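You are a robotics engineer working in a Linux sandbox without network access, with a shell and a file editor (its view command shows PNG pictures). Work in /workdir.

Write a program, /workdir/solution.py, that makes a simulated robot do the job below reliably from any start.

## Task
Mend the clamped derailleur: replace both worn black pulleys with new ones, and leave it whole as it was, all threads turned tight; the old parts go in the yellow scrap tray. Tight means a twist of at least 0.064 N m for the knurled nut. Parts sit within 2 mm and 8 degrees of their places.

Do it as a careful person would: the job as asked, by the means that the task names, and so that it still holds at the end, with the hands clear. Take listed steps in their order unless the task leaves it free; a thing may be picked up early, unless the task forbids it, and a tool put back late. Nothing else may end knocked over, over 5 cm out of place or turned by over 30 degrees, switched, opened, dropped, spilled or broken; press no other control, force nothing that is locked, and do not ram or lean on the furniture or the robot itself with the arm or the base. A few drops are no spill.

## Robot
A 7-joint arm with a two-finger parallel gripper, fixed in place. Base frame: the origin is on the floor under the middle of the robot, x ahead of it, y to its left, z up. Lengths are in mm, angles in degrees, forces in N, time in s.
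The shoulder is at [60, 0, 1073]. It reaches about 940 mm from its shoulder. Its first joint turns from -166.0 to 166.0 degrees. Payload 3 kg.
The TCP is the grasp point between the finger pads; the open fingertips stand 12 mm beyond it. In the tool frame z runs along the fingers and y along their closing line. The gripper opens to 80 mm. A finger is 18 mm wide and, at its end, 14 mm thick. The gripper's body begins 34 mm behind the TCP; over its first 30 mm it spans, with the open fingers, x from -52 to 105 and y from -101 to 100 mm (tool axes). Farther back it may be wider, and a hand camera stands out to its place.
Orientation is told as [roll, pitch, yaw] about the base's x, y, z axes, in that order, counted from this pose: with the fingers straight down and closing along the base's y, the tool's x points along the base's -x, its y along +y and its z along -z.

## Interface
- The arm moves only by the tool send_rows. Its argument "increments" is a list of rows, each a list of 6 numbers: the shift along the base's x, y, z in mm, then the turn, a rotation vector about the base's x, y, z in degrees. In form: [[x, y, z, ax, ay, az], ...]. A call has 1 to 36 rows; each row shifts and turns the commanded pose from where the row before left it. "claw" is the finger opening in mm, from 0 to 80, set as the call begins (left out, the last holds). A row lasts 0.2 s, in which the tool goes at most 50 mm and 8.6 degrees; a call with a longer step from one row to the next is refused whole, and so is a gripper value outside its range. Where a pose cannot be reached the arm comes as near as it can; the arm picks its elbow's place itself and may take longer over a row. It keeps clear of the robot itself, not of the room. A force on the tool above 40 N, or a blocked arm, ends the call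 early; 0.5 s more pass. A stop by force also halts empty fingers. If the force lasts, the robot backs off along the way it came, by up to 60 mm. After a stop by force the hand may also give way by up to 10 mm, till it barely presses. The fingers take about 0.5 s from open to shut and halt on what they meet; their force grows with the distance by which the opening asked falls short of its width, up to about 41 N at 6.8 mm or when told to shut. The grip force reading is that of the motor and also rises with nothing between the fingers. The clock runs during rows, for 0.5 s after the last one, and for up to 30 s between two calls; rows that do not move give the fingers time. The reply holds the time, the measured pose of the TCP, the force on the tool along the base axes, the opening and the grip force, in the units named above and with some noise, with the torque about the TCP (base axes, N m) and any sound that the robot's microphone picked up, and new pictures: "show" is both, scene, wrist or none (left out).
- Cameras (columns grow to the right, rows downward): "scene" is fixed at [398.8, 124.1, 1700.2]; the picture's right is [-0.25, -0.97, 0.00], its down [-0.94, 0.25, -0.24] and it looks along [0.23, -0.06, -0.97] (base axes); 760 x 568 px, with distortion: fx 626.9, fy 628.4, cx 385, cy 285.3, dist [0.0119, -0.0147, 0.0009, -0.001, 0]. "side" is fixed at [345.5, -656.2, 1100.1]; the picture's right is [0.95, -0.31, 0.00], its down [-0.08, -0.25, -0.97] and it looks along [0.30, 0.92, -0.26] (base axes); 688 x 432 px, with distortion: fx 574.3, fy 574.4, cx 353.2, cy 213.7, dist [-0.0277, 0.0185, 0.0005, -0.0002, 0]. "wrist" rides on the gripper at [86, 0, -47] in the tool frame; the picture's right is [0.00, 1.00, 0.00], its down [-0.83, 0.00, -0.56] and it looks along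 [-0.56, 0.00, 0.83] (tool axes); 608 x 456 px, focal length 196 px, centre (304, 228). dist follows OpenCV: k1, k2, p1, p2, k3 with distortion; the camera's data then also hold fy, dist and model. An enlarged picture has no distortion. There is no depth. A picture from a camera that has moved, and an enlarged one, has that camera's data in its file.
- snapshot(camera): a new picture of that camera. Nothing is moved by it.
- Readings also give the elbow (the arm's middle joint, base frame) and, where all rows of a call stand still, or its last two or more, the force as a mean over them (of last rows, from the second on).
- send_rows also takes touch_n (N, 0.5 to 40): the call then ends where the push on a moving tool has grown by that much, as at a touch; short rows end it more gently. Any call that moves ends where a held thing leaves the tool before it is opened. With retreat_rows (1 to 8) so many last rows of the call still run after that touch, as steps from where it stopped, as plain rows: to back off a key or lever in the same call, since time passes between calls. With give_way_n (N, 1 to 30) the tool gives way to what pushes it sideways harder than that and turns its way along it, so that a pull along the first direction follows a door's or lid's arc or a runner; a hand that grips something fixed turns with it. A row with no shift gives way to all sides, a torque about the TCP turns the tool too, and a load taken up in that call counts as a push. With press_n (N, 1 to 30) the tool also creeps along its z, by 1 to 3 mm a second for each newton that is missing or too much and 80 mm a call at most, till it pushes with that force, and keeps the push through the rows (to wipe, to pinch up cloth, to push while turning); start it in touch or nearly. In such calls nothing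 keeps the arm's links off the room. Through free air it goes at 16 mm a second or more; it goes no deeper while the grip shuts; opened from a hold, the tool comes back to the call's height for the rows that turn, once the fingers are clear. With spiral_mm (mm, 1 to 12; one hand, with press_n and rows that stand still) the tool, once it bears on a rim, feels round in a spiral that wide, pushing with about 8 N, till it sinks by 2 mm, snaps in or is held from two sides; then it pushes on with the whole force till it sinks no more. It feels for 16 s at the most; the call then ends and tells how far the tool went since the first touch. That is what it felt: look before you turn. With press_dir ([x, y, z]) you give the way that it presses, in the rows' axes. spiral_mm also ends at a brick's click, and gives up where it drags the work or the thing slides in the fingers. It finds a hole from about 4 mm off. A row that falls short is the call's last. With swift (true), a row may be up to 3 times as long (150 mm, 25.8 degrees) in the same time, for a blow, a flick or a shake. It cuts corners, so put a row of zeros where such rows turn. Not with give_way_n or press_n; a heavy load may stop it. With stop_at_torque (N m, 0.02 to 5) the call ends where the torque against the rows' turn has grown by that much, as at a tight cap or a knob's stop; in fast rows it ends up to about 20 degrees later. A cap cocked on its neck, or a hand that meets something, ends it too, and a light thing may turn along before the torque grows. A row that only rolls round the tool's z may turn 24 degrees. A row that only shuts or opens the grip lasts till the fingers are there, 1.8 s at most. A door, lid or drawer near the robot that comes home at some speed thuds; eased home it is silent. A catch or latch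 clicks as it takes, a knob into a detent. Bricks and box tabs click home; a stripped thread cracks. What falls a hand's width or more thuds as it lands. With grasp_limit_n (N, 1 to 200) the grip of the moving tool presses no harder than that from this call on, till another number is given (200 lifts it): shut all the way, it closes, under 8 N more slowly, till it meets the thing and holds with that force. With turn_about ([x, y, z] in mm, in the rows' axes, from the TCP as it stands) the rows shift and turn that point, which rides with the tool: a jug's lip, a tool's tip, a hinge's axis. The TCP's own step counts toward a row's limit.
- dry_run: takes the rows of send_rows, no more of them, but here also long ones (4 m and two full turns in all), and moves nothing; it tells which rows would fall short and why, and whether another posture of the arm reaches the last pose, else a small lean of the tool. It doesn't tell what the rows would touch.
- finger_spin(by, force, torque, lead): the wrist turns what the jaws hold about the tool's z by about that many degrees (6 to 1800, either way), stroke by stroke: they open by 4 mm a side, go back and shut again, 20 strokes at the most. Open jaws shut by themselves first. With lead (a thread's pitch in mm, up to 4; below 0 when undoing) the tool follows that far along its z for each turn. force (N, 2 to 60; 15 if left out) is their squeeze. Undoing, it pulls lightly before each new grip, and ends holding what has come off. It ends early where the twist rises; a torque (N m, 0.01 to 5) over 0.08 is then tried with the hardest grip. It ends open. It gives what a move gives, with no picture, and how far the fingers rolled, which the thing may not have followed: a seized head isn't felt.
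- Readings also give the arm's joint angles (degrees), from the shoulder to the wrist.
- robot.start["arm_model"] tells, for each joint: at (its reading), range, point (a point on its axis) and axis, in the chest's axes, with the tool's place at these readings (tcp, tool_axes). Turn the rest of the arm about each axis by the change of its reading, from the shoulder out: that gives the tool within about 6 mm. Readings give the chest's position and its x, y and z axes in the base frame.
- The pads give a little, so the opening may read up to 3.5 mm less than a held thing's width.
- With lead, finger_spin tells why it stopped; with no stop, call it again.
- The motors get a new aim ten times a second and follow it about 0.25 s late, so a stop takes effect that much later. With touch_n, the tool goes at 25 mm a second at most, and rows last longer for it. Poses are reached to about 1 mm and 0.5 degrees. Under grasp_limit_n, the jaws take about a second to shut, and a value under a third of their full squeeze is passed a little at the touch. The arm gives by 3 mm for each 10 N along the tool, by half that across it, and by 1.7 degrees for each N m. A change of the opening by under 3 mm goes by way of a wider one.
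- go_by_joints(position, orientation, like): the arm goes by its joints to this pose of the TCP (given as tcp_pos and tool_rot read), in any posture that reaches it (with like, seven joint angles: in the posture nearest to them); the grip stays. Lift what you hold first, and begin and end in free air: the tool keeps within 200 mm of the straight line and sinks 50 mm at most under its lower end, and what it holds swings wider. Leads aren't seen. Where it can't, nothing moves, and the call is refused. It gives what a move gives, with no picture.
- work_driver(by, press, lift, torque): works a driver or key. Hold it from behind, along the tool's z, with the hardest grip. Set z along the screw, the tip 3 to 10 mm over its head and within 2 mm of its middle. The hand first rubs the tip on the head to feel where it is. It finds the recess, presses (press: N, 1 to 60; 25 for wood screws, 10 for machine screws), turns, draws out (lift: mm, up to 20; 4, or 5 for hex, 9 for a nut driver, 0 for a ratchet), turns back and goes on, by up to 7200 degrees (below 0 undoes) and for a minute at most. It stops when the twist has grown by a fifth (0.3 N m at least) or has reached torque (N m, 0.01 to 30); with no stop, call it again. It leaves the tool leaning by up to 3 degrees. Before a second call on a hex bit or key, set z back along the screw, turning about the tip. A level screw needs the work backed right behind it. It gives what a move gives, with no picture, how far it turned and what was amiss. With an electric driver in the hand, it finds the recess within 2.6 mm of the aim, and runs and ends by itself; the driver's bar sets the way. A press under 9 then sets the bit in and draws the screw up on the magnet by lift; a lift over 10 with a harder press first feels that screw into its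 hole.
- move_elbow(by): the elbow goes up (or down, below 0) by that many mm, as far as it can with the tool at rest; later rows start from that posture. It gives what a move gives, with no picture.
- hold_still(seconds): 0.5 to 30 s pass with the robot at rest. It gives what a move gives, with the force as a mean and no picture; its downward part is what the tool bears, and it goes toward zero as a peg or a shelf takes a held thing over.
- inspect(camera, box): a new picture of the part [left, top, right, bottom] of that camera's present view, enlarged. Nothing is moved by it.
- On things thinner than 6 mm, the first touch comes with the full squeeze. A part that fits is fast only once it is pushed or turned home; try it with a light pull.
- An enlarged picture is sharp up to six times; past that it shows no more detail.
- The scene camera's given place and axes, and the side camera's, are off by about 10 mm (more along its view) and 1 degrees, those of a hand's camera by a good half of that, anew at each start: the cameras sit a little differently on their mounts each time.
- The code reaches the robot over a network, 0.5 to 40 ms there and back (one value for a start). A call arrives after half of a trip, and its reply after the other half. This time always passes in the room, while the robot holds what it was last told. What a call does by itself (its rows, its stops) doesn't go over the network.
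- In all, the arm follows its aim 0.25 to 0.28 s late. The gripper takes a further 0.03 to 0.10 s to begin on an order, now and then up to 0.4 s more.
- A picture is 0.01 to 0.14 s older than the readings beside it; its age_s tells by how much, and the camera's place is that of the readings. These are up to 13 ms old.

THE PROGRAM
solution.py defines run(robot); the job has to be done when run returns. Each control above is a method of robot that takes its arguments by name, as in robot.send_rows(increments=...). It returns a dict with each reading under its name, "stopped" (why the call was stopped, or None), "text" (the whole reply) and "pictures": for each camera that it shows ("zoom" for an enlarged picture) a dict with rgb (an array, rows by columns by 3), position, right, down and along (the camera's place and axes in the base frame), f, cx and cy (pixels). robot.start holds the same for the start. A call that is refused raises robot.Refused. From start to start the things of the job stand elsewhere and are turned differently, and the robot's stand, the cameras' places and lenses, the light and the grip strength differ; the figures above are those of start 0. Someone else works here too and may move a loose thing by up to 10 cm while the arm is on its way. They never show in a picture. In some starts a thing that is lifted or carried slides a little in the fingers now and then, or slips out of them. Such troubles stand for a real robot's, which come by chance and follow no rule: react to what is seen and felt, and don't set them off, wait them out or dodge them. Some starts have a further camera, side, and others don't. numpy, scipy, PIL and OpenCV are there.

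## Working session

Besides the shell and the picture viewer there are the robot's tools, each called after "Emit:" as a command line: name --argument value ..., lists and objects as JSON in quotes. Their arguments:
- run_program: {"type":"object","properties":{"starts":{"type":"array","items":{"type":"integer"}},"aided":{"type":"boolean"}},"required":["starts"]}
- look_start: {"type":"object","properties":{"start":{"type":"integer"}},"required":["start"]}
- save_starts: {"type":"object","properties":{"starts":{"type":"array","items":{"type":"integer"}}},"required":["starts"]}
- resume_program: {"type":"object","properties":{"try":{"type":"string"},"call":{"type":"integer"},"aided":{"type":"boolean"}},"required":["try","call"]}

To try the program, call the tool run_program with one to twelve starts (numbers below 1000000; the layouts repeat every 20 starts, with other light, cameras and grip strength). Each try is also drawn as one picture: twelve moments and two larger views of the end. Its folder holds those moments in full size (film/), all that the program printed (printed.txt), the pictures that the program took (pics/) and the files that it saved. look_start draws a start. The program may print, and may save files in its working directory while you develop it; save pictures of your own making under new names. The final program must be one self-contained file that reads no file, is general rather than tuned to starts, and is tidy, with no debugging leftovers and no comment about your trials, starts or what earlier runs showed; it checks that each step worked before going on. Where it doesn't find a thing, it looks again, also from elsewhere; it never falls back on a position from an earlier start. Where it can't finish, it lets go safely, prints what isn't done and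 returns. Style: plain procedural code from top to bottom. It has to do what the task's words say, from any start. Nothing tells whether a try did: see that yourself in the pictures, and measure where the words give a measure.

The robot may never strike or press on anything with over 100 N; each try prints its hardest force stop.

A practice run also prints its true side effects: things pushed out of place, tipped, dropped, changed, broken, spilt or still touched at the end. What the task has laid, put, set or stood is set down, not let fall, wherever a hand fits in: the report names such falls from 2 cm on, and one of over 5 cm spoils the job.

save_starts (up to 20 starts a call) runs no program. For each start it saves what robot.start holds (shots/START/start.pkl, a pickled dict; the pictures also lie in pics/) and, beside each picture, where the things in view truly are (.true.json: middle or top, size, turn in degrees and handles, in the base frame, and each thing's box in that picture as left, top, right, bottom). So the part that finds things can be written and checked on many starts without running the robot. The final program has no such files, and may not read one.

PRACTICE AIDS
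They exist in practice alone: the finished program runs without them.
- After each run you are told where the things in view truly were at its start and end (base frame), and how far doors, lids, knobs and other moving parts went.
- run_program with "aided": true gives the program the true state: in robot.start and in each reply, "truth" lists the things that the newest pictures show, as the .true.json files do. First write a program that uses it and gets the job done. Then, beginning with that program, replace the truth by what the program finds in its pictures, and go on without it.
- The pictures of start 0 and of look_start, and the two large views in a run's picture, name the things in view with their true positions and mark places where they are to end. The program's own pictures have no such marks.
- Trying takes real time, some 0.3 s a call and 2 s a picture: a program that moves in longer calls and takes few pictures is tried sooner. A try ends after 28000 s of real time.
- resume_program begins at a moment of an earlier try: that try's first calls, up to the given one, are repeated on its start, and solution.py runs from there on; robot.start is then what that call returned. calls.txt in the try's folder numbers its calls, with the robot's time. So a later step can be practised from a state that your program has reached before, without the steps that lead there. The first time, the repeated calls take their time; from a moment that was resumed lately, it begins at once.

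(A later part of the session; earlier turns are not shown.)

```bash
cd /workdir && sed -n 1,330p solution.py
```

```text
"""Replace both worn pulleys of the clamped derailleur.

Lengths are in mm and angles in degrees. A pose is a pair (position, 3x3 axes) in the base frame.
The hand's own axes equal the base's while it points down with no turn. A part's origin is the
middle of the face that it rests on.
"""
import cv2
import numpy as np
from scipy.optimize import least_squares
from scipy.spatial import cKDTree
from scipy.spatial.transform import Rotation

UP = np.array([0.0, 0.0, 1.0])
STILL = [0.0] * 6

# The derailleur: half the distance between its studs, and heights over the bench.
STUD = 36.0
SIDES = (('left', STUD), ('right', -STUD))
PULLEY_SEAT = 43.0
PLATE_SEAT = 51.0
NUT_SEAT = 53.0
STUD_TOP = 61.0
NUT_HEIGHT = 10.0
PITCH = 0.8
FIRM = 0.12             # N m: the twist asked of a nut, well over the 0.064 that counts as tight

TRAY_INSIDE = (41.0, 66.0)
TRAY_FLOOR = 4.0
TRAY_HEIGHT = 26.0

SHOULDER = np.array([60.0, 0.0, 1073.0])
FINGERTIP = 12.5        # how far the fingers reach beyond the TCP
WRIST = 207.0           # how far the wrist is behind it
PLAY = 14.0             # how much wider than a part the jaws open, where there is room
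TRAVEL = 92.0           # height of the TCP over the bench on its way
USUAL_BENCH = 740.0     # a first guess of the bench's height, for aiming the cameras

now = {}                # what is known at present: the last reply, the calibration, the places of things


class Failed(Exception):
    """The job cannot go on."""


class Blocked(Failed):
    """The hand has met something on its way."""


class Dropped(Exception):
    """The held part has left the fingers."""


# ---------------------------------------------------------------- shapes of the parts

def turn(yaw, pitch=0.0, roll=0.0):
    return Rotation.from_euler('xyz', [roll, pitch, yaw], degrees=True).as_matrix()


def heading(axes):
    return np.degrees(np.arctan2(axes[1, 0], axes[0, 0]))


def slant(axes):
    return np.degrees(np.arccos(np.clip(axes[2, 2], -1, 1)))


def apart(a, b):
    return np.hypot(a[0] - b[0], a[1] - b[1])


def ring(radius, centre=0.0, corners=48):
    return centre + radius * np.exp(2j * np.pi * np.arange(corners) / corners)


def edge(corners, z, count, lower=False):
    """Rows of point, tangent and face normal along a level outline, given anticlockwise as complex numbers."""
    loop = np.append(corners, corners[0])
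    run = np.append(0, np.cumsum(np.abs(np.diff(loop))))
    at = (np.arange(count) + 0.5) * run[-1] / count
    point = np.interp(at, run, loop)
    way = np.diff(loop)[np.searchsorted(run, at) - 1]
    way /= np.abs(way)
    zero = np.zeros(count)
    face = [way.imag, -way.real, zero] if lower else [zero, zero, zero + 1]
    return np.column_stack([point.real, point.imag, zero + z, way.real, way.imag, zero] + face)


def mirrored(quarter):
    half = np.append(quarter, -np.conj(quarter[::-1]))
    return np.append(half, -half)


def pulley_edges(flank):
    """flank: radius and angle of the corners of half a tooth, from its tip to the bottom of the gap."""
    half = np.array([radius * np.exp(1j * np.radians(angle)) for radius, angle in flank])
    teeth = np.outer(ring(1, corners=11), np.append(np.conj(half[::-1]), half)).ravel()
    holes = [edge(ring(1.75, -centre), 5.5, 8) for centre in ring(14.3, corners=11)]
    return np.vstack(holes + [edge(teeth, 5.5, 176), edge(teeth, 2.5, 110, lower=True),
                              edge(ring(11.0), 8, 60), edge(ring(3.15), 8, 20)])


def plate_edges():
    end = STUD + 15 * np.exp(1j * np.radians(np.linspace(0, 124, 10)))
    outline = mirrored(np.append(end, 14 + 9j))
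    return np.vstack([edge(outline, 2, 170), edge(outline, 0, 90, lower=True),
                      edge(ring(2.85, STUD), 2, 30), edge(ring(2.85, -STUD), 2, 30)])


def nut_edges():
    return np.vstack([edge(ring(7.5), NUT_HEIGHT, 70), edge(ring(2.87), NUT_HEIGHT, 50),
                      edge(ring(7.45), 0.15, 50, lower=True)])


def lying_nut_edges():
    rims = np.vstack([edge(ring(7.35), z, 60, lower=True) for z in (-5, 5)])
    ribs = [[7.4 * p.real, 7.4 * p.imag, z, 0, 0, 1, p.real, p.imag, 0]
            for p in ring(1, corners=24) for z in (-3.5, -1.2, 1.2, 3.5)]
    rows = np.vstack([rims, ribs]).reshape(-1, 3, 3) @ turn(0, 90).T
    rows[:, 0, 2] += 7.4
    return rows.reshape(-1, 9)


def tray_rim(across, along, radius):
    return mirrored(along - radius + 1j * (across - radius) + radius * np.exp(1j * np.linspace(0, np.pi / 2, 5)))


def spots(points, z):
    return np.column_stack([np.real(points), np.imag(points), np.full(len(points), z)])


# edges: what a camera sees of the part; period: the turn after which it looks the same;
# patch and colour: points on it, and the ranges of its chroma there against that of the bench;
# size: its radius; sure: the score from which it counts as seen;
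# grip: the height of the TCP over its origin; below: how far the fingers may reach past it;
# shifts: where along it the jaws may take it; widths: what they read on it, and on its ends if it is long.
NUT = dict(name='knurled nut', edges=nut_edges(), period=0, size=7.5, sure=0.36,
           patch=spots(ring(5.2, corners=12), NUT_HEIGHT), colour=((-0.2, 0.5), (0.25, 3.0)),
           grip=13.7, below=0, shifts=(0, -3, 3, -6, 6), widths=[14.0])
LYING_NUT = dict(NUT, edges=lying_nut_edges(), period=180, sure=0.29, patch=spots(ring(3.5, corners=12), 13.5),
                 widths=[14.0, NUT_HEIGHT])
PLATE = dict(name='cage plate', edges=plate_edges(), period=180, size=51, sure=0.36,
             patch=spots(np.append(ring(11, STUD, 8), ring(11, -STUD, 8)), 2), colour=((-0.3, 0.12), (-0.45, 0.1)),
             grip=15.4, below=0, shifts=(0,), widths=[12.8, 26.6])
UPTURNED_PLATE = dict(PLATE, grip=7.5, shifts=(-STUD,), widths=[29.5])
OLD = dict(name='worn black pulley', period=360 / 11, size=24.5, sure=0.36,
           edges=pulley_edges([(24.4, 0.1), (20.6, 3.0), (18.9, 6.3), (18.2, 16.3)]),
           patch=spots(ring(17, corners=11), 5.5), colour=((-0.3, 0.3), (-0.45, 0.4)),
           grip=12.8, below=3.5, shifts=(0,), widths=[47.7])
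NEW = dict(OLD, name='new red pulley', colour=((0.35, 3.0), (-0.8, 0.6)),
           edges=pulley_edges([(24.4, 2.1), (22.5, 4.8), (19.9, 8.4), (18.8, 12.0), (18.4, 16.3)]))
TRAY = dict(name='yellow scrap tray', period=180, size=80, sure=0.36,
            edges=np.vstack([edge(tray_rim(*rim), TRAY_HEIGHT, 200) for rim in ((44.2, 69.2, 7), (42.2, 67.2, 5))]),
            walls=np.vstack([edge(tray_rim(*rim), TRAY_HEIGHT, 160) for rim in ((*TRAY_INSIDE, 4), (45, 70, 7))]),
            patch=spots(tray_rim(34, 58, 12), 4), colour=((-0.2, 0.35), (0.1, 3.0)))


# ---------------------------------------------------------------- pictures

def make_view(picture, mount=np.zeros(6)):
    """A picture with its camera's pose, corrected by mount: a shift and a turn in the camera's axes."""
    left, _, right = np.linalg.svd(np.column_stack([picture['right'], picture['down'], picture['along']]))
    axes = left @ right
    return dict(picture, raw=picture, fields={}, at=picture['position'] + axes @ mount[:3],
                axes=axes @ Rotation.from_rotvec(mount[3:6], degrees=True).as_matrix())


def project(view, points):
    seen = (np.asarray(points, float) - view['at']) @ view['axes']
    depth = np.maximum(seen[..., 2], 1e-3)
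    x, y = seen[..., 0] / depth, seen[..., 1] / depth
    if view.get('dist') is not None:
        k1, k2, p1, p2, k3 = view['dist']
        r2 = np.minimum(x * x + y * y, 1.5)
        bend = 1 + k1 * r2 + k2 * r2 ** 2 + k3 * r2 ** 3
        x, y = x * bend + 2 * p1 * x * y + p2 * (r2 + 2 * x * x), y * bend + 2 * p2 * x * y + p1 * (r2 + 2 * y * y)
    return np.stack([view['cx'] + view['f'] * x - 0.5, view['cy'] + view.get('fy', view['f']) * y - 0.5], -1)


def sample(view, points):
    """The colours at a grid of points; black outside the picture."""
    pixels = np.clip(project(view, points), -1e4, 1e4).astype(np.float32)
    return cv2.remap(view['rgb'], pixels, None, cv2.INTER_LINEAR)


def level_grid(centre, cells, step):
    along = np.arange(-cells, cells + 1) * step
    x, y = np.meshgrid(along, along)
    return np.stack([x, y, 0 * x], -1) + centre


def chroma(rgb):
    """log(red / green) and log(green / blue), which do not change with the brightness."""
    return -np.diff(np.log(rgb.astype(np.float32) + 6), axis=-1)


def edge_field(rgb, blur):
    """The direction of the edge at each pixel as a vector of twice its angle, of length near 1 where it is clear."""
    smooth = cv2.GaussianBlur(np.log(rgb.astype(np.float32) + 20), (0, 0), blur)
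    dx = cv2.Sobel(smooth, cv2.CV_32F, 1, 0, scale=blur / 8)
    dy = cv2.Sobel(smooth, cv2.CV_32F, 0, 1, scale=blur / 8)
    xx, yy, xy = (dx * dx).sum(-1), (dy * dy).sum(-1), (dx * dy).sum(-1)
    strength = np.sqrt(xx + yy)
    return np.dstack([yy - xx, -2 * xy]) / (strength * (strength + 0.05) + 1e-9)[..., None]


def facing(edges, pose, view):
    """The edges of a part at this pose that face the camera."""
    eye = (view['at'] - pose[0]) @ pose[1]
    return edges[((eye - edges[:, :3]) * edges[:, 6:]).sum(1) > 0]


def has_colour(part, pose, view):
    colour = np.median(chroma(sample(view, [part['patch'] @ pose[1].T + pose[0]]))[0], 0) - now['bench colour']
    return all(low < value < high for value, (low, high) in zip(colour, part['colour']))


def agreement(view, edges, positions, axes, blur):
    """For each of many poses, how well the picture's edges run along those of the part (1 at the best)."""
    pixels = round(max(1.0, blur * view['f'] / np.linalg.norm(positions[0] - view['at'])) * 2) / 2
    if pixels not in view['fields']:
        view['fields'][pixels] = edge_field(view['rgb'], pixels)
    axes = (view['axes'].T @ axes).astype(np.float32)
    edges = edges.astype(np.float32)
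    seen = axes @ edges[:, :3].T + ((positions - view['at']) @ view['axes']).astype(np.float32)[..., None]
    way = axes @ edges[:, 3:6].T
    x, y = seen[:, 0] / seen[:, 2], seen[:, 1] / seen[:, 2]
    dx, dy = way[:, 0] - x * way[:, 2], way[:, 1] - y * way[:, 2]
    field = cv2.remap(view['fields'][pixels], np.float32(view['cx'] - 0.5 + view['f'] * x),
                      np.float32(view['cy'] - 0.5 + view['f'] * y), cv2.INTER_LINEAR)
    return ((field[..., 0] * (dx * dx - dy * dy) + field[..., 1] * 2 * dx * dy) / (dx * dx + dy * dy + 1e-9)).mean(1)


def sight_axes(view, point):
    """Axes whose z runs along the line of sight to a point."""
    ray = (point - view['at']) / np.linalg.norm(point - view['at'])
    side = np.cross(view['axes'][:, 1], ray)
    side /= np.linalg.norm(side)
    return np.column_stack([side, np.cross(ray, side), ray])


def fit(part, views, pose, across, along, tilt, upright=False):
    """Refine a pose on the edges in the views; gives the pose and its score.

    It may be off by about so many mm across and along the first view's line of sight (with upright: the vertical),
    and by tilt degrees.
    """
    frame = np.eye(3) if upright else sight_axes(views[0], pose[0])
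    spread = np.array([across, across, along, tilt, tilt, tilt]) + 1e-3
    middle = part['edges'][:, :3].mean(0)
    pivot = pose[0] + pose[1] @ middle
    edges = [facing(part['edges'], pose, view) for view in views]
    chance = np.random.default_rng(0)
    mean, cover = np.zeros(6), np.eye(6)
    for blur in np.repeat([0.8, 0.4, 0.2, 0.12], 5):
        draws = np.vstack([mean, chance.multivariate_normal(mean, cover, 300)])
        axes = Rotation.from_rotvec(draws[:, 3:] * spread[3:] @ frame.T, degrees=True).as_matrix() @ pose[1]
        positions = pivot + draws[:, :3] * spread[:3] @ frame.T - axes @ middle
        scores = np.mean([agreement(view, e, positions, axes, blur) for view, e in zip(views, edges)], 0)
        best = draws[np.argsort(0.002 * (draws ** 2).sum(1) - scores)[:30]]
        cover = 0.25 * cover + (best - mean).T @ (best - mean) / len(best)
        mean = best.mean(0)
    return (positions[0], axes[0]), scores[0]


def scan(part, view, near, reach, yaws=None, keep=4):
    """The best places for a level part within reach of near, at near's height, as (score, pose)."""
    step = max(0.25, reach / 200, part['size'] / 70, 0.8 * np.linalg.norm(near - view['at']) / view['f'])
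    if yaws is None:
        yaws = np.arange(0, part['period'] or 1, np.degrees(3 * step / part['size']))
    top = near + UP * np.median(part['edges'][:, 2])
    inner, outer = int((part['size'] + 12) / step), int(reach / step) + 1
    field = edge_field(sample(view, level_grid(top, inner + outer, step)), 1.3)
    maps = []
    for yaw in yaws:
        edges = facing(part['edges'], (near, turn(yaw)), view)
        rays = edges[:, :3] @ turn(yaw).T + near - view['at']
        flat = view['at'] + rays * (top[2] - view['at'][2]) / rays[:, 2:] - top
        way = edges[:, 3:6] @ turn(yaw).T
        way = way - rays * way[:, 2:] / rays[:, 2:]
        angle = 2 * np.arctan2(way[:, 1], way[:, 0])
        cell = np.clip(np.rint(flat / step).astype(int) + inner, 0, 2 * inner)
        stamp = np.zeros((2 * inner + 1, 2 * inner + 1, 2), np.float32)
        np.add.at(stamp, (cell[:, 1], cell[:, 0]), np.column_stack([np.cos(angle), np.sin(angle)]) / len(edges))
        maps.append(cv2.matchTemplate(field, stamp, cv2.TM_CCORR))
    score, which = np.max(maps, 0), np.argmax(maps, 0)
    places = level_grid(near, outer, step)
    found = []
    for _ in range(keep):
        cell = np.unravel_index(np.argmax(score), score.shape)
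        found.append((score[cell], (places[cell], turn(yaws[which[cell]]))))
        score[np.linalg.norm(places - places[cell], axis=-1) < 0.4 * part['size']] = -1
    return found


def spot_cage(view, near, reach):
    """The derailleur by its colours: two brass spots on a grey plate, over a blue base, with nothing red around.

    Gives the point midway between the nuts' tops and the heading in which the base extends, or None.
    """
    tops, ground = (level_grid(near - UP * drop, int(reach / 2), 2.0) for drop in (0, NUT_SEAT))
    seen = sample(view, tops).any(-1) & sample(view, ground).any(-1)
    if not seen.any():
        return None
    usual = np.median(chroma(sample(view, ground))[seen], 0)
    high, low = ((chroma(sample(view, grid)) - usual) * seen[..., None] for grid in (tops, ground))
    brass = cv2.GaussianBlur(high[..., 1], (0, 0), 2) - cv2.GaussianBlur(high[..., 1], (0, 0), 5)
    peaks = (brass == cv2.dilate(brass, np.ones((9, 9)))) & (brass > 0.05)
    places, strengths = tops[peaks], np.minimum(brass[peaks], 0.12)
    blue, red = ground[low.sum(-1) < -0.3], tops[high[..., 0] > 0.5]
    misfit = np.abs(np.linalg.norm(places[:, None] - places, axis=-1) - 2 * STUD) / 12
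    best, found = 0.02, None
    for i, j in zip(*np.nonzero(misfit < 1)):
        middle, left = (places[i] + places[j]) / 2, places[i] - places[j]
        axes = turn(np.degrees(np.arctan2(-left[0], left[1])))
        base = (np.abs((blue - middle) @ axes - [35, 0, 0]) < 60).all(1).sum() / 60 ** 2
        teeth = (np.abs((red - middle) @ axes) < [25, 55, 1]).all(1).sum() / (25 * 55)
        plate = sample(view, [middle + np.outer(np.linspace(-0.28, 0.28, 9), left)])
        grey = np.mean(np.abs(chroma(plate) - usual + 0.09).max(-1) < 0.13)
        score = min(strengths[i], strengths[j]) * (base - 10 * teeth) * grey * (1 - misfit[i, j] ** 2)
        if score > best:
            best, found = score, (middle, heading(axes))
    return found


# ---------------------------------------------------------------- the arm

def tcp():
    return np.array(now['reply']['tcp_pos'], float)
```

```bash
cd /workdir && sed -n 330,760p solution.py
```

```text
def azimuth(point):
    return np.degrees(np.arctan2(point[1], point[0]))


def angles():
    """The hand's yaw, pitch and roll; the last joint tells which full turn the yaw is in."""
    roll, pitch, yaw = now['reply']['tool_rot']
    rough = azimuth(tcp()) - now['reply']['joint angles'][6]
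    return np.array([yaw + 360 * round((rough - yaw) / 360), pitch, roll])


def hand():
    return tcp(), turn(*angles())


def level(yaw):
    return np.array([yaw, 0.0, 0.0])


def can_turn_to(yaw, point):
    return -112 < yaw - azimuth(point) < 190


def elbow_side():
    """How far the elbow stands to the left of the upright plane through the shoulder and the hand."""
    return ((now['reply']['elbow'] - SHOULDER) @ turn(azimuth(tcp() - SHOULDER)))[1]


def swing_elbow(way):
    """Move the elbow a step to the left (way 1) or to the right (way -1); the hand stays."""
    reply = now['reply']
    like = reply['joint angles'] + way * np.array([12.0, 0, -20, 0, 10, 0, -6])
    now['reply'] = now['robot'].go_by_joints(position=reply['tcp_pos'], orientation=reply['tool_rot'],
                                             like=like.tolist())


def send(rows, **options):
    now['reply'] = reply = now['robot'].send_rows(increments=np.asarray(rows, float).tolist(), **options)
    if now['carried'] and reply['grip_width'] < 4:
        now['carried'] = None
        raise Dropped
    return reply


def move(point, aim=None, step=35, **options):
    """A straight move of the TCP, the hand turning to the angles aim. False if a touch ended it."""
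    if aim is not None:
        now['aim'] = np.asarray(aim, float)
    start, shift = angles(), point - tcp()
    count = int(max(np.linalg.norm(shift) / step, np.abs(now['aim'] - start).sum() / 8.4)) + 1
    axes = Rotation.from_matrix([turn(*between) for between in np.linspace(start, now['aim'], count + 1)])
    rows = np.column_stack([np.tile(shift / count, (count, 1)), (axes[1:] * axes[:-1].inv()).as_rotvec(degrees=True)])
    return not any(send(rows[first:first + 36], **options)['stopped'] for first in range(0, count, 36))


def rise(by, **options):
    return move(tcp() + UP * by, **options)


def settle(point, within=0.35):
    """Work off what a move has left over, unless the hand meets something."""
    for _ in range(4):
        rest = point - tcp()
        if np.linalg.norm(rest * [1, 1, 0.7]) <= within or not move(tcp() + 0.8 * rest, touch_n=5):
            return


def open_to(width):
    now['carried'] = None
    send([STILL], claw=min(80.0, float(width)))


def rolls(by, lift=0.0):
    count = int(abs(by) / 23.5) + 1
    return [[0, 0, lift / count, 0, 0, by / count]] * count


def look(point, half):
    """A picture of the hand's camera, at rest, enlarged to half mm on each side of point."""
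    send([STILL])
    position, axes = hand()
    camera = dict(now['camera'], position=position + axes @ now['camera']['position'],
                  **{name: axes @ now['camera'][name] for name in ('right', 'down', 'along')})
    view = make_view(camera, now['mount'])
    size = np.array(camera['rgb'].shape[1::-1])
    span = np.minimum(size / 2, half * view['f'] / np.linalg.norm(point - view['at']) * size / size[1])
    middle = np.clip(project(view, point), span, size - span)
    reply = now['robot'].inspect(camera='wrist', box=[int(v) for v in np.append(middle - span, middle + span)])
    zoom = reply['pictures']['zoom']
    return make_view(dict(camera, **{name: zoom[name] for name in ('rgb', 'f', 'cx', 'cy')}), now['mount'])


# ---------------------------------------------------------------- finding the derailleur

def on_cage(ahead, left, height):
    """A point in the derailleur's own axes: from the middle of its cage, and over the bench."""
    return now['cage'] + turn(now['heading']) @ [ahead, left, height]


def set_cage(nut_tops, yaw):
    now['cage'], now['heading'] = nut_tops - UP * (NUT_SEAT + NUT_HEIGHT), yaw


def over_bench(point, height):
    return np.array([point[0], point[1], now['cage'][2] + height])


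def find_derailleur():
    """Spot it with the fixed camera, then confirm it from above with the hand's camera."""
    home = tcp()
    guess = np.array([400, 0, USUAL_BENCH + NUT_SEAT + NUT_HEIGHT])
    for swing in (None, -35, -70, 20):
        if swing is not None:
            move(np.append(tcp()[:2], home[2]))
            aside = turn(azimuth(home) + swing) @ [380, 0, home[2]]
            move(aside, level(np.clip(0, azimuth(aside) - 90, azimuth(aside) + 90)), touch_n=10)
            send([STILL])
        found = None
        for camera in ('scene', 'wrist'):
            found = found or spot_cage(make_view(now['robot'].snapshot(camera=camera)['pictures'][camera]), guess, 900)
        if found and np.hypot(*found[0][:2]) < 900:
            set_cage(*found)
            middle = azimuth(found[0])
            move(on_cage(0, 0, 210), level(np.clip(now['heading'], middle - 60, middle + 60)), claw=30)
            found = spot_cage(look(found[0], 150), found[0], 120)
            if found:
                return set_cage(*found)
    raise Failed('the derailleur was not found')


def nut_pixels(view, reach):
    """Where the tops of the nuts show in the picture, by side."""
    top = dict(NUT, edges=NUT['edges'][NUT['edges'][:, 2] > 0])
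    seen = []
    for side in (STUD, -STUD):
        rough = scan(top, view, on_cage(0, side, NUT_SEAT), reach)[0][1]
        pose, score = fit(top, [view], rough, 0.5, 1, 0)
        if score > 0.3:
            seen.append((view['raw'], side, project(view, pose[0] + UP * NUT_HEIGHT)))
    return seen


def adjust(sightings, height, doubt):
    """Solve for the camera's mount and the cage's place that explain the sightings; gives their misses in mm."""
    def misses(x):
        rows = []
        for picture, side, pixel in sightings:
            view, top = make_view(picture, x[:6]), x[6:9] + turn(x[9]) @ [0, side, 0]
            rows.append((project(view, top) - pixel) * np.linalg.norm(top - view['at']) / view['f'])
        return np.concatenate(rows + [x[:3] * 0.02, x[3:6] * 0.15, [(x[8] - height) * 0.15 / doubt]])

    start = np.concatenate([now['mount'], on_cage(0, 0, NUT_SEAT + NUT_HEIGHT), [now['heading']]])
    result = least_squares(misses, start, loss='soft_l1', f_scale=0.15)
    now['mount'] = result.x[:6]
    set_cage(result.x[6:9], result.x[9])
    return np.linalg.norm(result.fun[:-7].reshape(-1, 2), axis=1)


def feel_nut_top():
    """The height of the nuts' tops, by a light touch with the shut fingers."""
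    above = on_cage(0, -STUD, NUT_SEAT + NUT_HEIGHT + FINGERTIP + 8)
    move(above + UP * 20, level(now['heading'] + 90), claw=0)
    move(above, step=10, touch_n=4)
    if move(above - UP * 16, step=2, touch_n=3):
        raise Failed('the nut was not felt where it was seen')
    send([STILL] * 3, press_n=4)
    height = tcp()[2] - FINGERTIP
    rise(30)
    return height


def calibrate():
    """Look at the nuts from all round, to learn both where the cage is and how the camera sits on the hand."""
    for _ in range(2):
        views, sightings = [], []
        height = on_cage(0, 0, NUT_SEAT + NUT_HEIGHT)[2]
        for ahead, left, up, yaw, pitch in ((30, 0, 170, 0, 0), (0, 0, 110, 0, 0), (0, 20, 130, -70, 0),
                                            (0, 0, 100, -80, 0), (0, 0, 120, 30, -15), (0, 0, 110, 45, 22),
                                            (0, 0, 100, 170, 0), (0, -30, 130, 130, 0), (0, 0, 100, 90, 0)):
            move(on_cage(ahead, left, up), [now['heading'] + yaw, pitch, 0], claw=50)
            views.append(look(on_cage(0, 0, NUT_SEAT + NUT_HEIGHT), 55))
            sightings += nut_pixels(views[-1], 16)
            if sightings:
                adjust(sightings, height, 20)
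        sightings = [seen for view in views for seen in nut_pixels(make_view(view['raw'], now['mount']), 2)]
        if len(sightings) >= 12 and np.median(adjust(sightings, height, 20)) < 0.4:
            adjust(sightings, feel_nut_top(), 0.1)
            return
        now['mount'] = np.zeros(6)
        find_derailleur()
    raise Failed('the nuts of the derailleur could not be measured')


# ---------------------------------------------------------------- room for the hand

def tidy(mask, operation, cells):
    return cv2.morphologyEx(mask.astype(np.uint8), operation, np.ones((cells, cells))) > 0


def blobs(mask, least):
    """The connected parts of a mask with at least so many cells, the largest first."""
    count, labels = cv2.connectedComponents(mask.astype(np.uint8), connectivity=4)
    parts = sorted((labels == label for label in range(1, count)), key=np.count_nonzero, reverse=True)
    return [part for part in parts if part.sum() >= least]


def survey():
    """Map the free bench and what stands on and around it; note roughly where the tray and the new pulleys are."""
    move(on_cage(-110, 0, 280), level(now['heading']), claw=0)
    view = look(on_cage(0, 0, 0), 1000)
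    grid = level_grid(on_cage(-40, 0, 0), 130, 3.0)
    ahead, left, _ = np.moveaxis((grid - now['cage']) @ turn(now['heading']), -1, 0)
    rgb = sample(view, grid)
    seen = tidy(rgb.any(-1), cv2.MORPH_ERODE, 5)
    front = seen & (np.abs(ahead + 150) < 100) & (np.abs(left) < 180)
    colour = chroma(cv2.GaussianBlur(rgb, (0, 0), 1))
    usual = now['bench colour'] = np.median(colour[front], 0)
    terms = np.dstack([seen, ahead, left, ahead * left])
    for _ in range(3):
        off = colour - usual
        plain = tidy(seen & (np.abs(off).max(-1) < 0.05) & (np.abs(off.sum(-1)) < 0.055), cv2.MORPH_OPEN, 5)
        bench = max(blobs(plain, 1), key=lambda part: (part & front).sum(), default=None)
        if bench is None:
            raise Failed('no free bench was seen')
        usual = terms @ np.linalg.lstsq(terms[bench], colour[bench], rcond=None)[0]
    colour = off

    cage = (np.abs(ahead - 35) < 85) & (np.abs(left) < 85)
    yellow = blobs(tidy(colour[..., 1] > 0.3, cv2.MORPH_CLOSE, 5) & seen, 500)[:1]
    red = blobs(tidy(colour[..., 0] > 0.5, cv2.MORPH_CLOSE, 9) & seen, 110)[:2]
    board = np.zeros_like(bench)
    if red:
        ends = [grid[part].mean(0) for part in red]
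        line = np.abs((grid - np.mean(ends, 0)) @ turn(azimuth(ends[-1] - ends[0])))
        board = (line[..., 0] < 68) & (line[..., 1] < 150) & seen & ~bench
    tray = tidy(yellow[0], cv2.MORPH_DILATE, 9) if yellow else np.zeros_like(bench)
    other = tidy(seen & ~(bench | cage | board | tray), cv2.MORPH_OPEN, 7)
    walls = tidy(other & (colour.sum(-1) < 0.06), cv2.MORPH_OPEN, 7)
    base = (np.abs(ahead - 35) < 60) & (np.abs(left) < 60)
    heights = np.select([walls, other, base, board & ~tray], [1000, 120, 7, 12], 0)
    heights[1::2], heights[:, 1::2] = 0, 0
    links = [(0, side * STUD, STUD_TOP) for side in (1, -1)]
    links += [(p.real, p.imag, PULLEY_SEAT) for side in (-1, 0, 1) for p in ring(15, side * STUD * 1j, 10)]
    links += [(p.real, p.imag, 55) for middle in np.linspace(24 + 22j, 60 - 28j, 5) for p in ring(11, middle, 8)]
    now['fixed'] = np.vstack([(grid + heights[..., None] * UP)[heights > 0], [on_cage(*link) for link in links]])
    now['walls'] = cKDTree(grid[walls][:, :2])
    now['taken'] = grid[tidy(bench, cv2.MORPH_DILATE, 3) & ~bench]
    now['free'] = grid[::3, ::3][bench[::3, ::3]]

    for keys, part, masks, height in ((['tray'], TRAY, yellow, 0), (['left new', 'right new'], NEW, red, 18)):
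        places = [grid[mask].mean(0) for mask in masks] + [on_cage(-60, 0, 0)] * 2
        for key, place in zip(keys, places):
            towards = (view['at'] - place) * (height + 12) / (view['at'] - place)[2]
            now['things'][key] = part, (over_bench(place + towards, height), np.eye(3))


def obstacles(but=None):
    """The tops of all that the hand must keep clear of."""
    tops = [part.get('walls', part['edges'])[::2, :3] @ pose[1].T + pose[0]
            for key, (part, pose) in now['things'].items() if key not in (but, now['carried'])]
    return np.vstack(tops + [now['fixed']])


def arm_gap(point, aim, side):
    """The gap between the walls and the wrist or the forearm, which bulges to the left; side is the elbow's."""
    wrist = point + turn(*aim)[:, 2] * (WRIST + 45)
    bulge = wrist + turn(azimuth(point - SHOULDER) - side / 7.3) @ [-88, 80, 0]
    return (now['walls'].query([wrist[:2], bulge[:2]])[0] - [55, 50]).min()


def cramp(point, aim):
    """How much too near the shoulder the wrist comes; a hand that leans out from there runs a joint to its end."""
    return max(0.0, 340 - apart(point + turn(*aim)[:, 2] * WRIST, SHOULDER))


def clearance(tops, point, aim, opening):
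    """The least gap between the hand and these tops, or the arm and a wall; a gap at the fingers counts fourfold."""
    tops = tops[(np.abs(tops[:, :2] - point[:2]).max(1) < 170) & (tops[:, 2] > point[2] - FINGERTIP + 1.5)] - point
    tops[:, 2] = np.minimum(tops[:, 2], 150)
    x, y, z = (tops @ turn(*aim)).T
    least = min(50.0, arm_gap(point, aim, -100))
    for back, front, right, left, bottom, weight in (
            (9, 9, opening / 2 + 15, opening / 2 + 15, -50, 4),     # fingertips
            (11, 11, opening / 2 + 26, opening / 2 + 26, 19, 4),    # knuckles
            (32, 32, 101, 101, 34, 1),                              # body
            (105, 52, 18, 18, 34, 1),                               # camera
            (45, 80, 80, 45, 95, 1)):                               # wrist
        gaps = np.max([-back - x, x - front, -right - y, y - left, bottom - z], 0)
        least = min(least, weight * gaps.min(initial=50))
    return least


def mind_elbow(point, aim):
    """Set the elbow for a move to point: turning the hand makes it wander, the other way round."""
    by = aim[0] - now['aim'][0]
    for _ in range(4):
        side = elbow_side() - min(0.4 * by, 0.7 * by)
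        if (side > 130 or arm_gap(point, aim, side) < 8) and elbow_side() > -140:
            swing_elbow(-1)
        elif max(side, elbow_side()) < -100 and min(arm_gap(at, aim, -30) for at in (point, tcp())) > 20:
            swing_elbow(1)
        else:
            return


def travel(point, aim):
    """Go up, across and down to a point, turning the hand where there is room for that."""
    height = max(point[2], now['cage'][2] + TRAVEL)
    if tcp()[2] < height - 3:
        rise(height - tcp()[2], step=15)
    old, aim, tops = now['aim'], np.asarray(aim, float), obstacles()
    here, there, middle = tcp(), np.append(point[:2], height), np.append(on_cage(-60, 0, 0)[:2], height)

    def merit(legs):
        poses = np.array([np.append(here, old)] + [np.append(*leg) for leg in legs])
        gap = min(clearance(tops, pose[:3], pose[3:], now['reply']['grip_width'])
                  for a, b in zip(poses, poses[1:]) for pose in np.linspace(a, b, 12))
        return min(gap, 15) - len(legs)

    legs = max([[(there, aim)], [(here, aim), (there, aim)], [(there, old), (there, aim)],
                [(middle, old), (middle, aim), (there, aim)]], key=merit)
    for leg in legs:
        mind_elbow(*leg)
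        if not move(*leg, step=25 if now['carried'] else 35):
            raise Blocked('the way of the hand was blocked')
    if point[2] < height - 1 and not move(point, step=5, touch_n=15):
        raise Blocked('the hand met something on its way down')


def hover(point, height, yaw):
    """Bring the camera over a point, as near as the hand has room."""
    tops = obstacles()
    for share in np.linspace(0, 1, 9):
        spot = over_bench(point + (on_cage(-60, 0, 0) - point) * share, height)
        aim = level(np.clip(yaw, azimuth(spot) - 110, azimuth(spot) + 185))
        if np.hypot(*spot[:2]) < 840 and clearance(tops, spot, aim, 60) > 12:
            break
    travel(spot, aim)


def free_spot(part, aims):
    """A place on the bare bench, and one of these aims, with room to set the part down and to take it up again."""
    tops, places, choices = obstacles(), now['free'], []
    nearest = cKDTree(np.vstack([tops, now['taken']])[:, :2])
    for aim in aims:
        outline = part['edges'][::15, :3] @ turn(aim[0] + heading(now['grip'][1])).T
        room = nearest.query((places[:, None] + outline)[..., :2])[0].min(1)
        merits = np.minimum(room, 35) - 0.08 * apart(places.T, on_cage(-130, 0, 0))
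        for i in np.argsort(-merits)[:400]:
            if room[i] > 8 and can_turn_to(aim[0], places[i]):
                gap = min(clearance(tops, places[i] + UP * part['grip'], way, part['widths'][0] + PLAY)
                          for way in (aim, level(now['heading'] + 90)))
                choices.append((merits[i] + min(gap, 20) - 0.3 * cramp(places[i], aim), places[i], aim))
    if not choices:
        raise Failed('there is no room on the bench for the ' + part['name'])
    return max(choices, key=lambda choice: choice[0])[1:]


# ---------------------------------------------------------------- finding loose parts

def could_be(key, shape, pose, view):
    """Whether what shows at this pose is over the bench, has the part's colour, and is not its twin."""
    ray = sight_axes(view, pose[0] + UP * 5)[:, 2]
    twins = [place for name, (other, place) in now['things'].items() if name != key and other['name'] == shape['name']]
    return pose[0][2] > now['cage'][2] - 8 and has_colour(shape, pose, view) and all(
        np.linalg.norm(np.cross(twin[0] - pose[0], ray)) > 0.3 * shape['size'] + 4 for twin in twins)


def candidates(key, view, near, reach, heights):
    """What could be this part in the picture, the likeliest first, as (shape, pose)."""
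    part = now['things'][key][0]
    shapes = (NUT, LYING_NUT) if part['name'] == NUT['name'] else (part,)
    found = [(score, shape, pose) for shape in shapes for height in heights
             for score, pose in scan(shape, view, over_bench(near, height), reach)
             if score > 0.17 and could_be(key, shape, pose, view)]
    return [entry[1:] for entry in sorted(found, key=lambda entry: -entry[0])]


def look_closely(key, part, guess, reach):
    """Note the part's pose if it is within reach of the pose guess; gives the picture that shows it."""
    near, height = guess[0], guess[0][2] - now['cage'][2]
    hover(near, max(TRAVEL, height + 2 * part['size']), now['aim'][0])
    view = look(near + UP * 5, part['size'] + reach + 8)
    fits = [(shape, *fit(shape, [view], pose, 1, 4, 4))
            for shape, pose in candidates(key, view, near, reach, [height])[:2]]
    shape, pose, score = max(fits, key=lambda entry: entry[2], default=(part, guess, 0))
    if score < shape['sure'] or not could_be(key, shape, pose, view):
        shape, (pose, score) = part, fit(part, [view], guess, 2, 5, 4)
        if score < 0.42 or not could_be(key, shape, pose, view):
            return None
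    if shape is PLATE and pose[1][:, 0] @ now['things'][key][1][1][:, 0] < 0:   # its ends look alike
        pose = pose[0], pose[1] @ turn(180)
    now['things'][key] = shape, pose
    return view


def find(key):
    """Look for a part where it was last, then from higher up around there, then all over the bench from three sides."""
    part, last = now['things'][key]
    view = look_closely(key, part, last, 25 if part is TRAY else 14)
    if view:
        return view
    around = [on_cage(ahead, left, 0) for ahead in (-230, -70, 90) for left in (-170, 0, 150)]
    for yaw in (now['aim'][0], now['heading'] - 30, now['heading'] + 150):
        for middle in [last[0]] + sorted(around, key=lambda point: apart(point, last[0])):
            hover(middle, 190, yaw)
            wide = look(over_bench(middle, 10), 125 + part['size'])
            tried = []
            for shape, pose in candidates(key, wide, middle, 120, [0] if part is TRAY else [2, 16, 50]):
                if len(tried) < 3 and all(apart(pose[0], other) > 15 for other in tried):
                    tried.append(pose[0])
                    pose, score = fit(shape, [wide], pose, 1, 12, 6)
                    view = score > 0.25 and look_closely(key, shape, pose, 20)
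                    if view:
                        return view
    raise Failed('the ' + part['name'] + ' was not found')


# ---------------------------------------------------------------- picking and placing

def leaning(normal, yaw):
    """The angles of a hand with this yaw whose z runs along normal."""
    x, y, z = normal @ turn(yaw)
    return np.array([yaw, np.degrees(np.arctan2(x, z)), -np.degrees(np.arcsin(y))])


def grip_yaws(key):
    """The yaws at which the jaws meet the part well; on the derailleur they close across the cage."""
    part, pose = now['things'][key]
    if part['period'] == 180:
```

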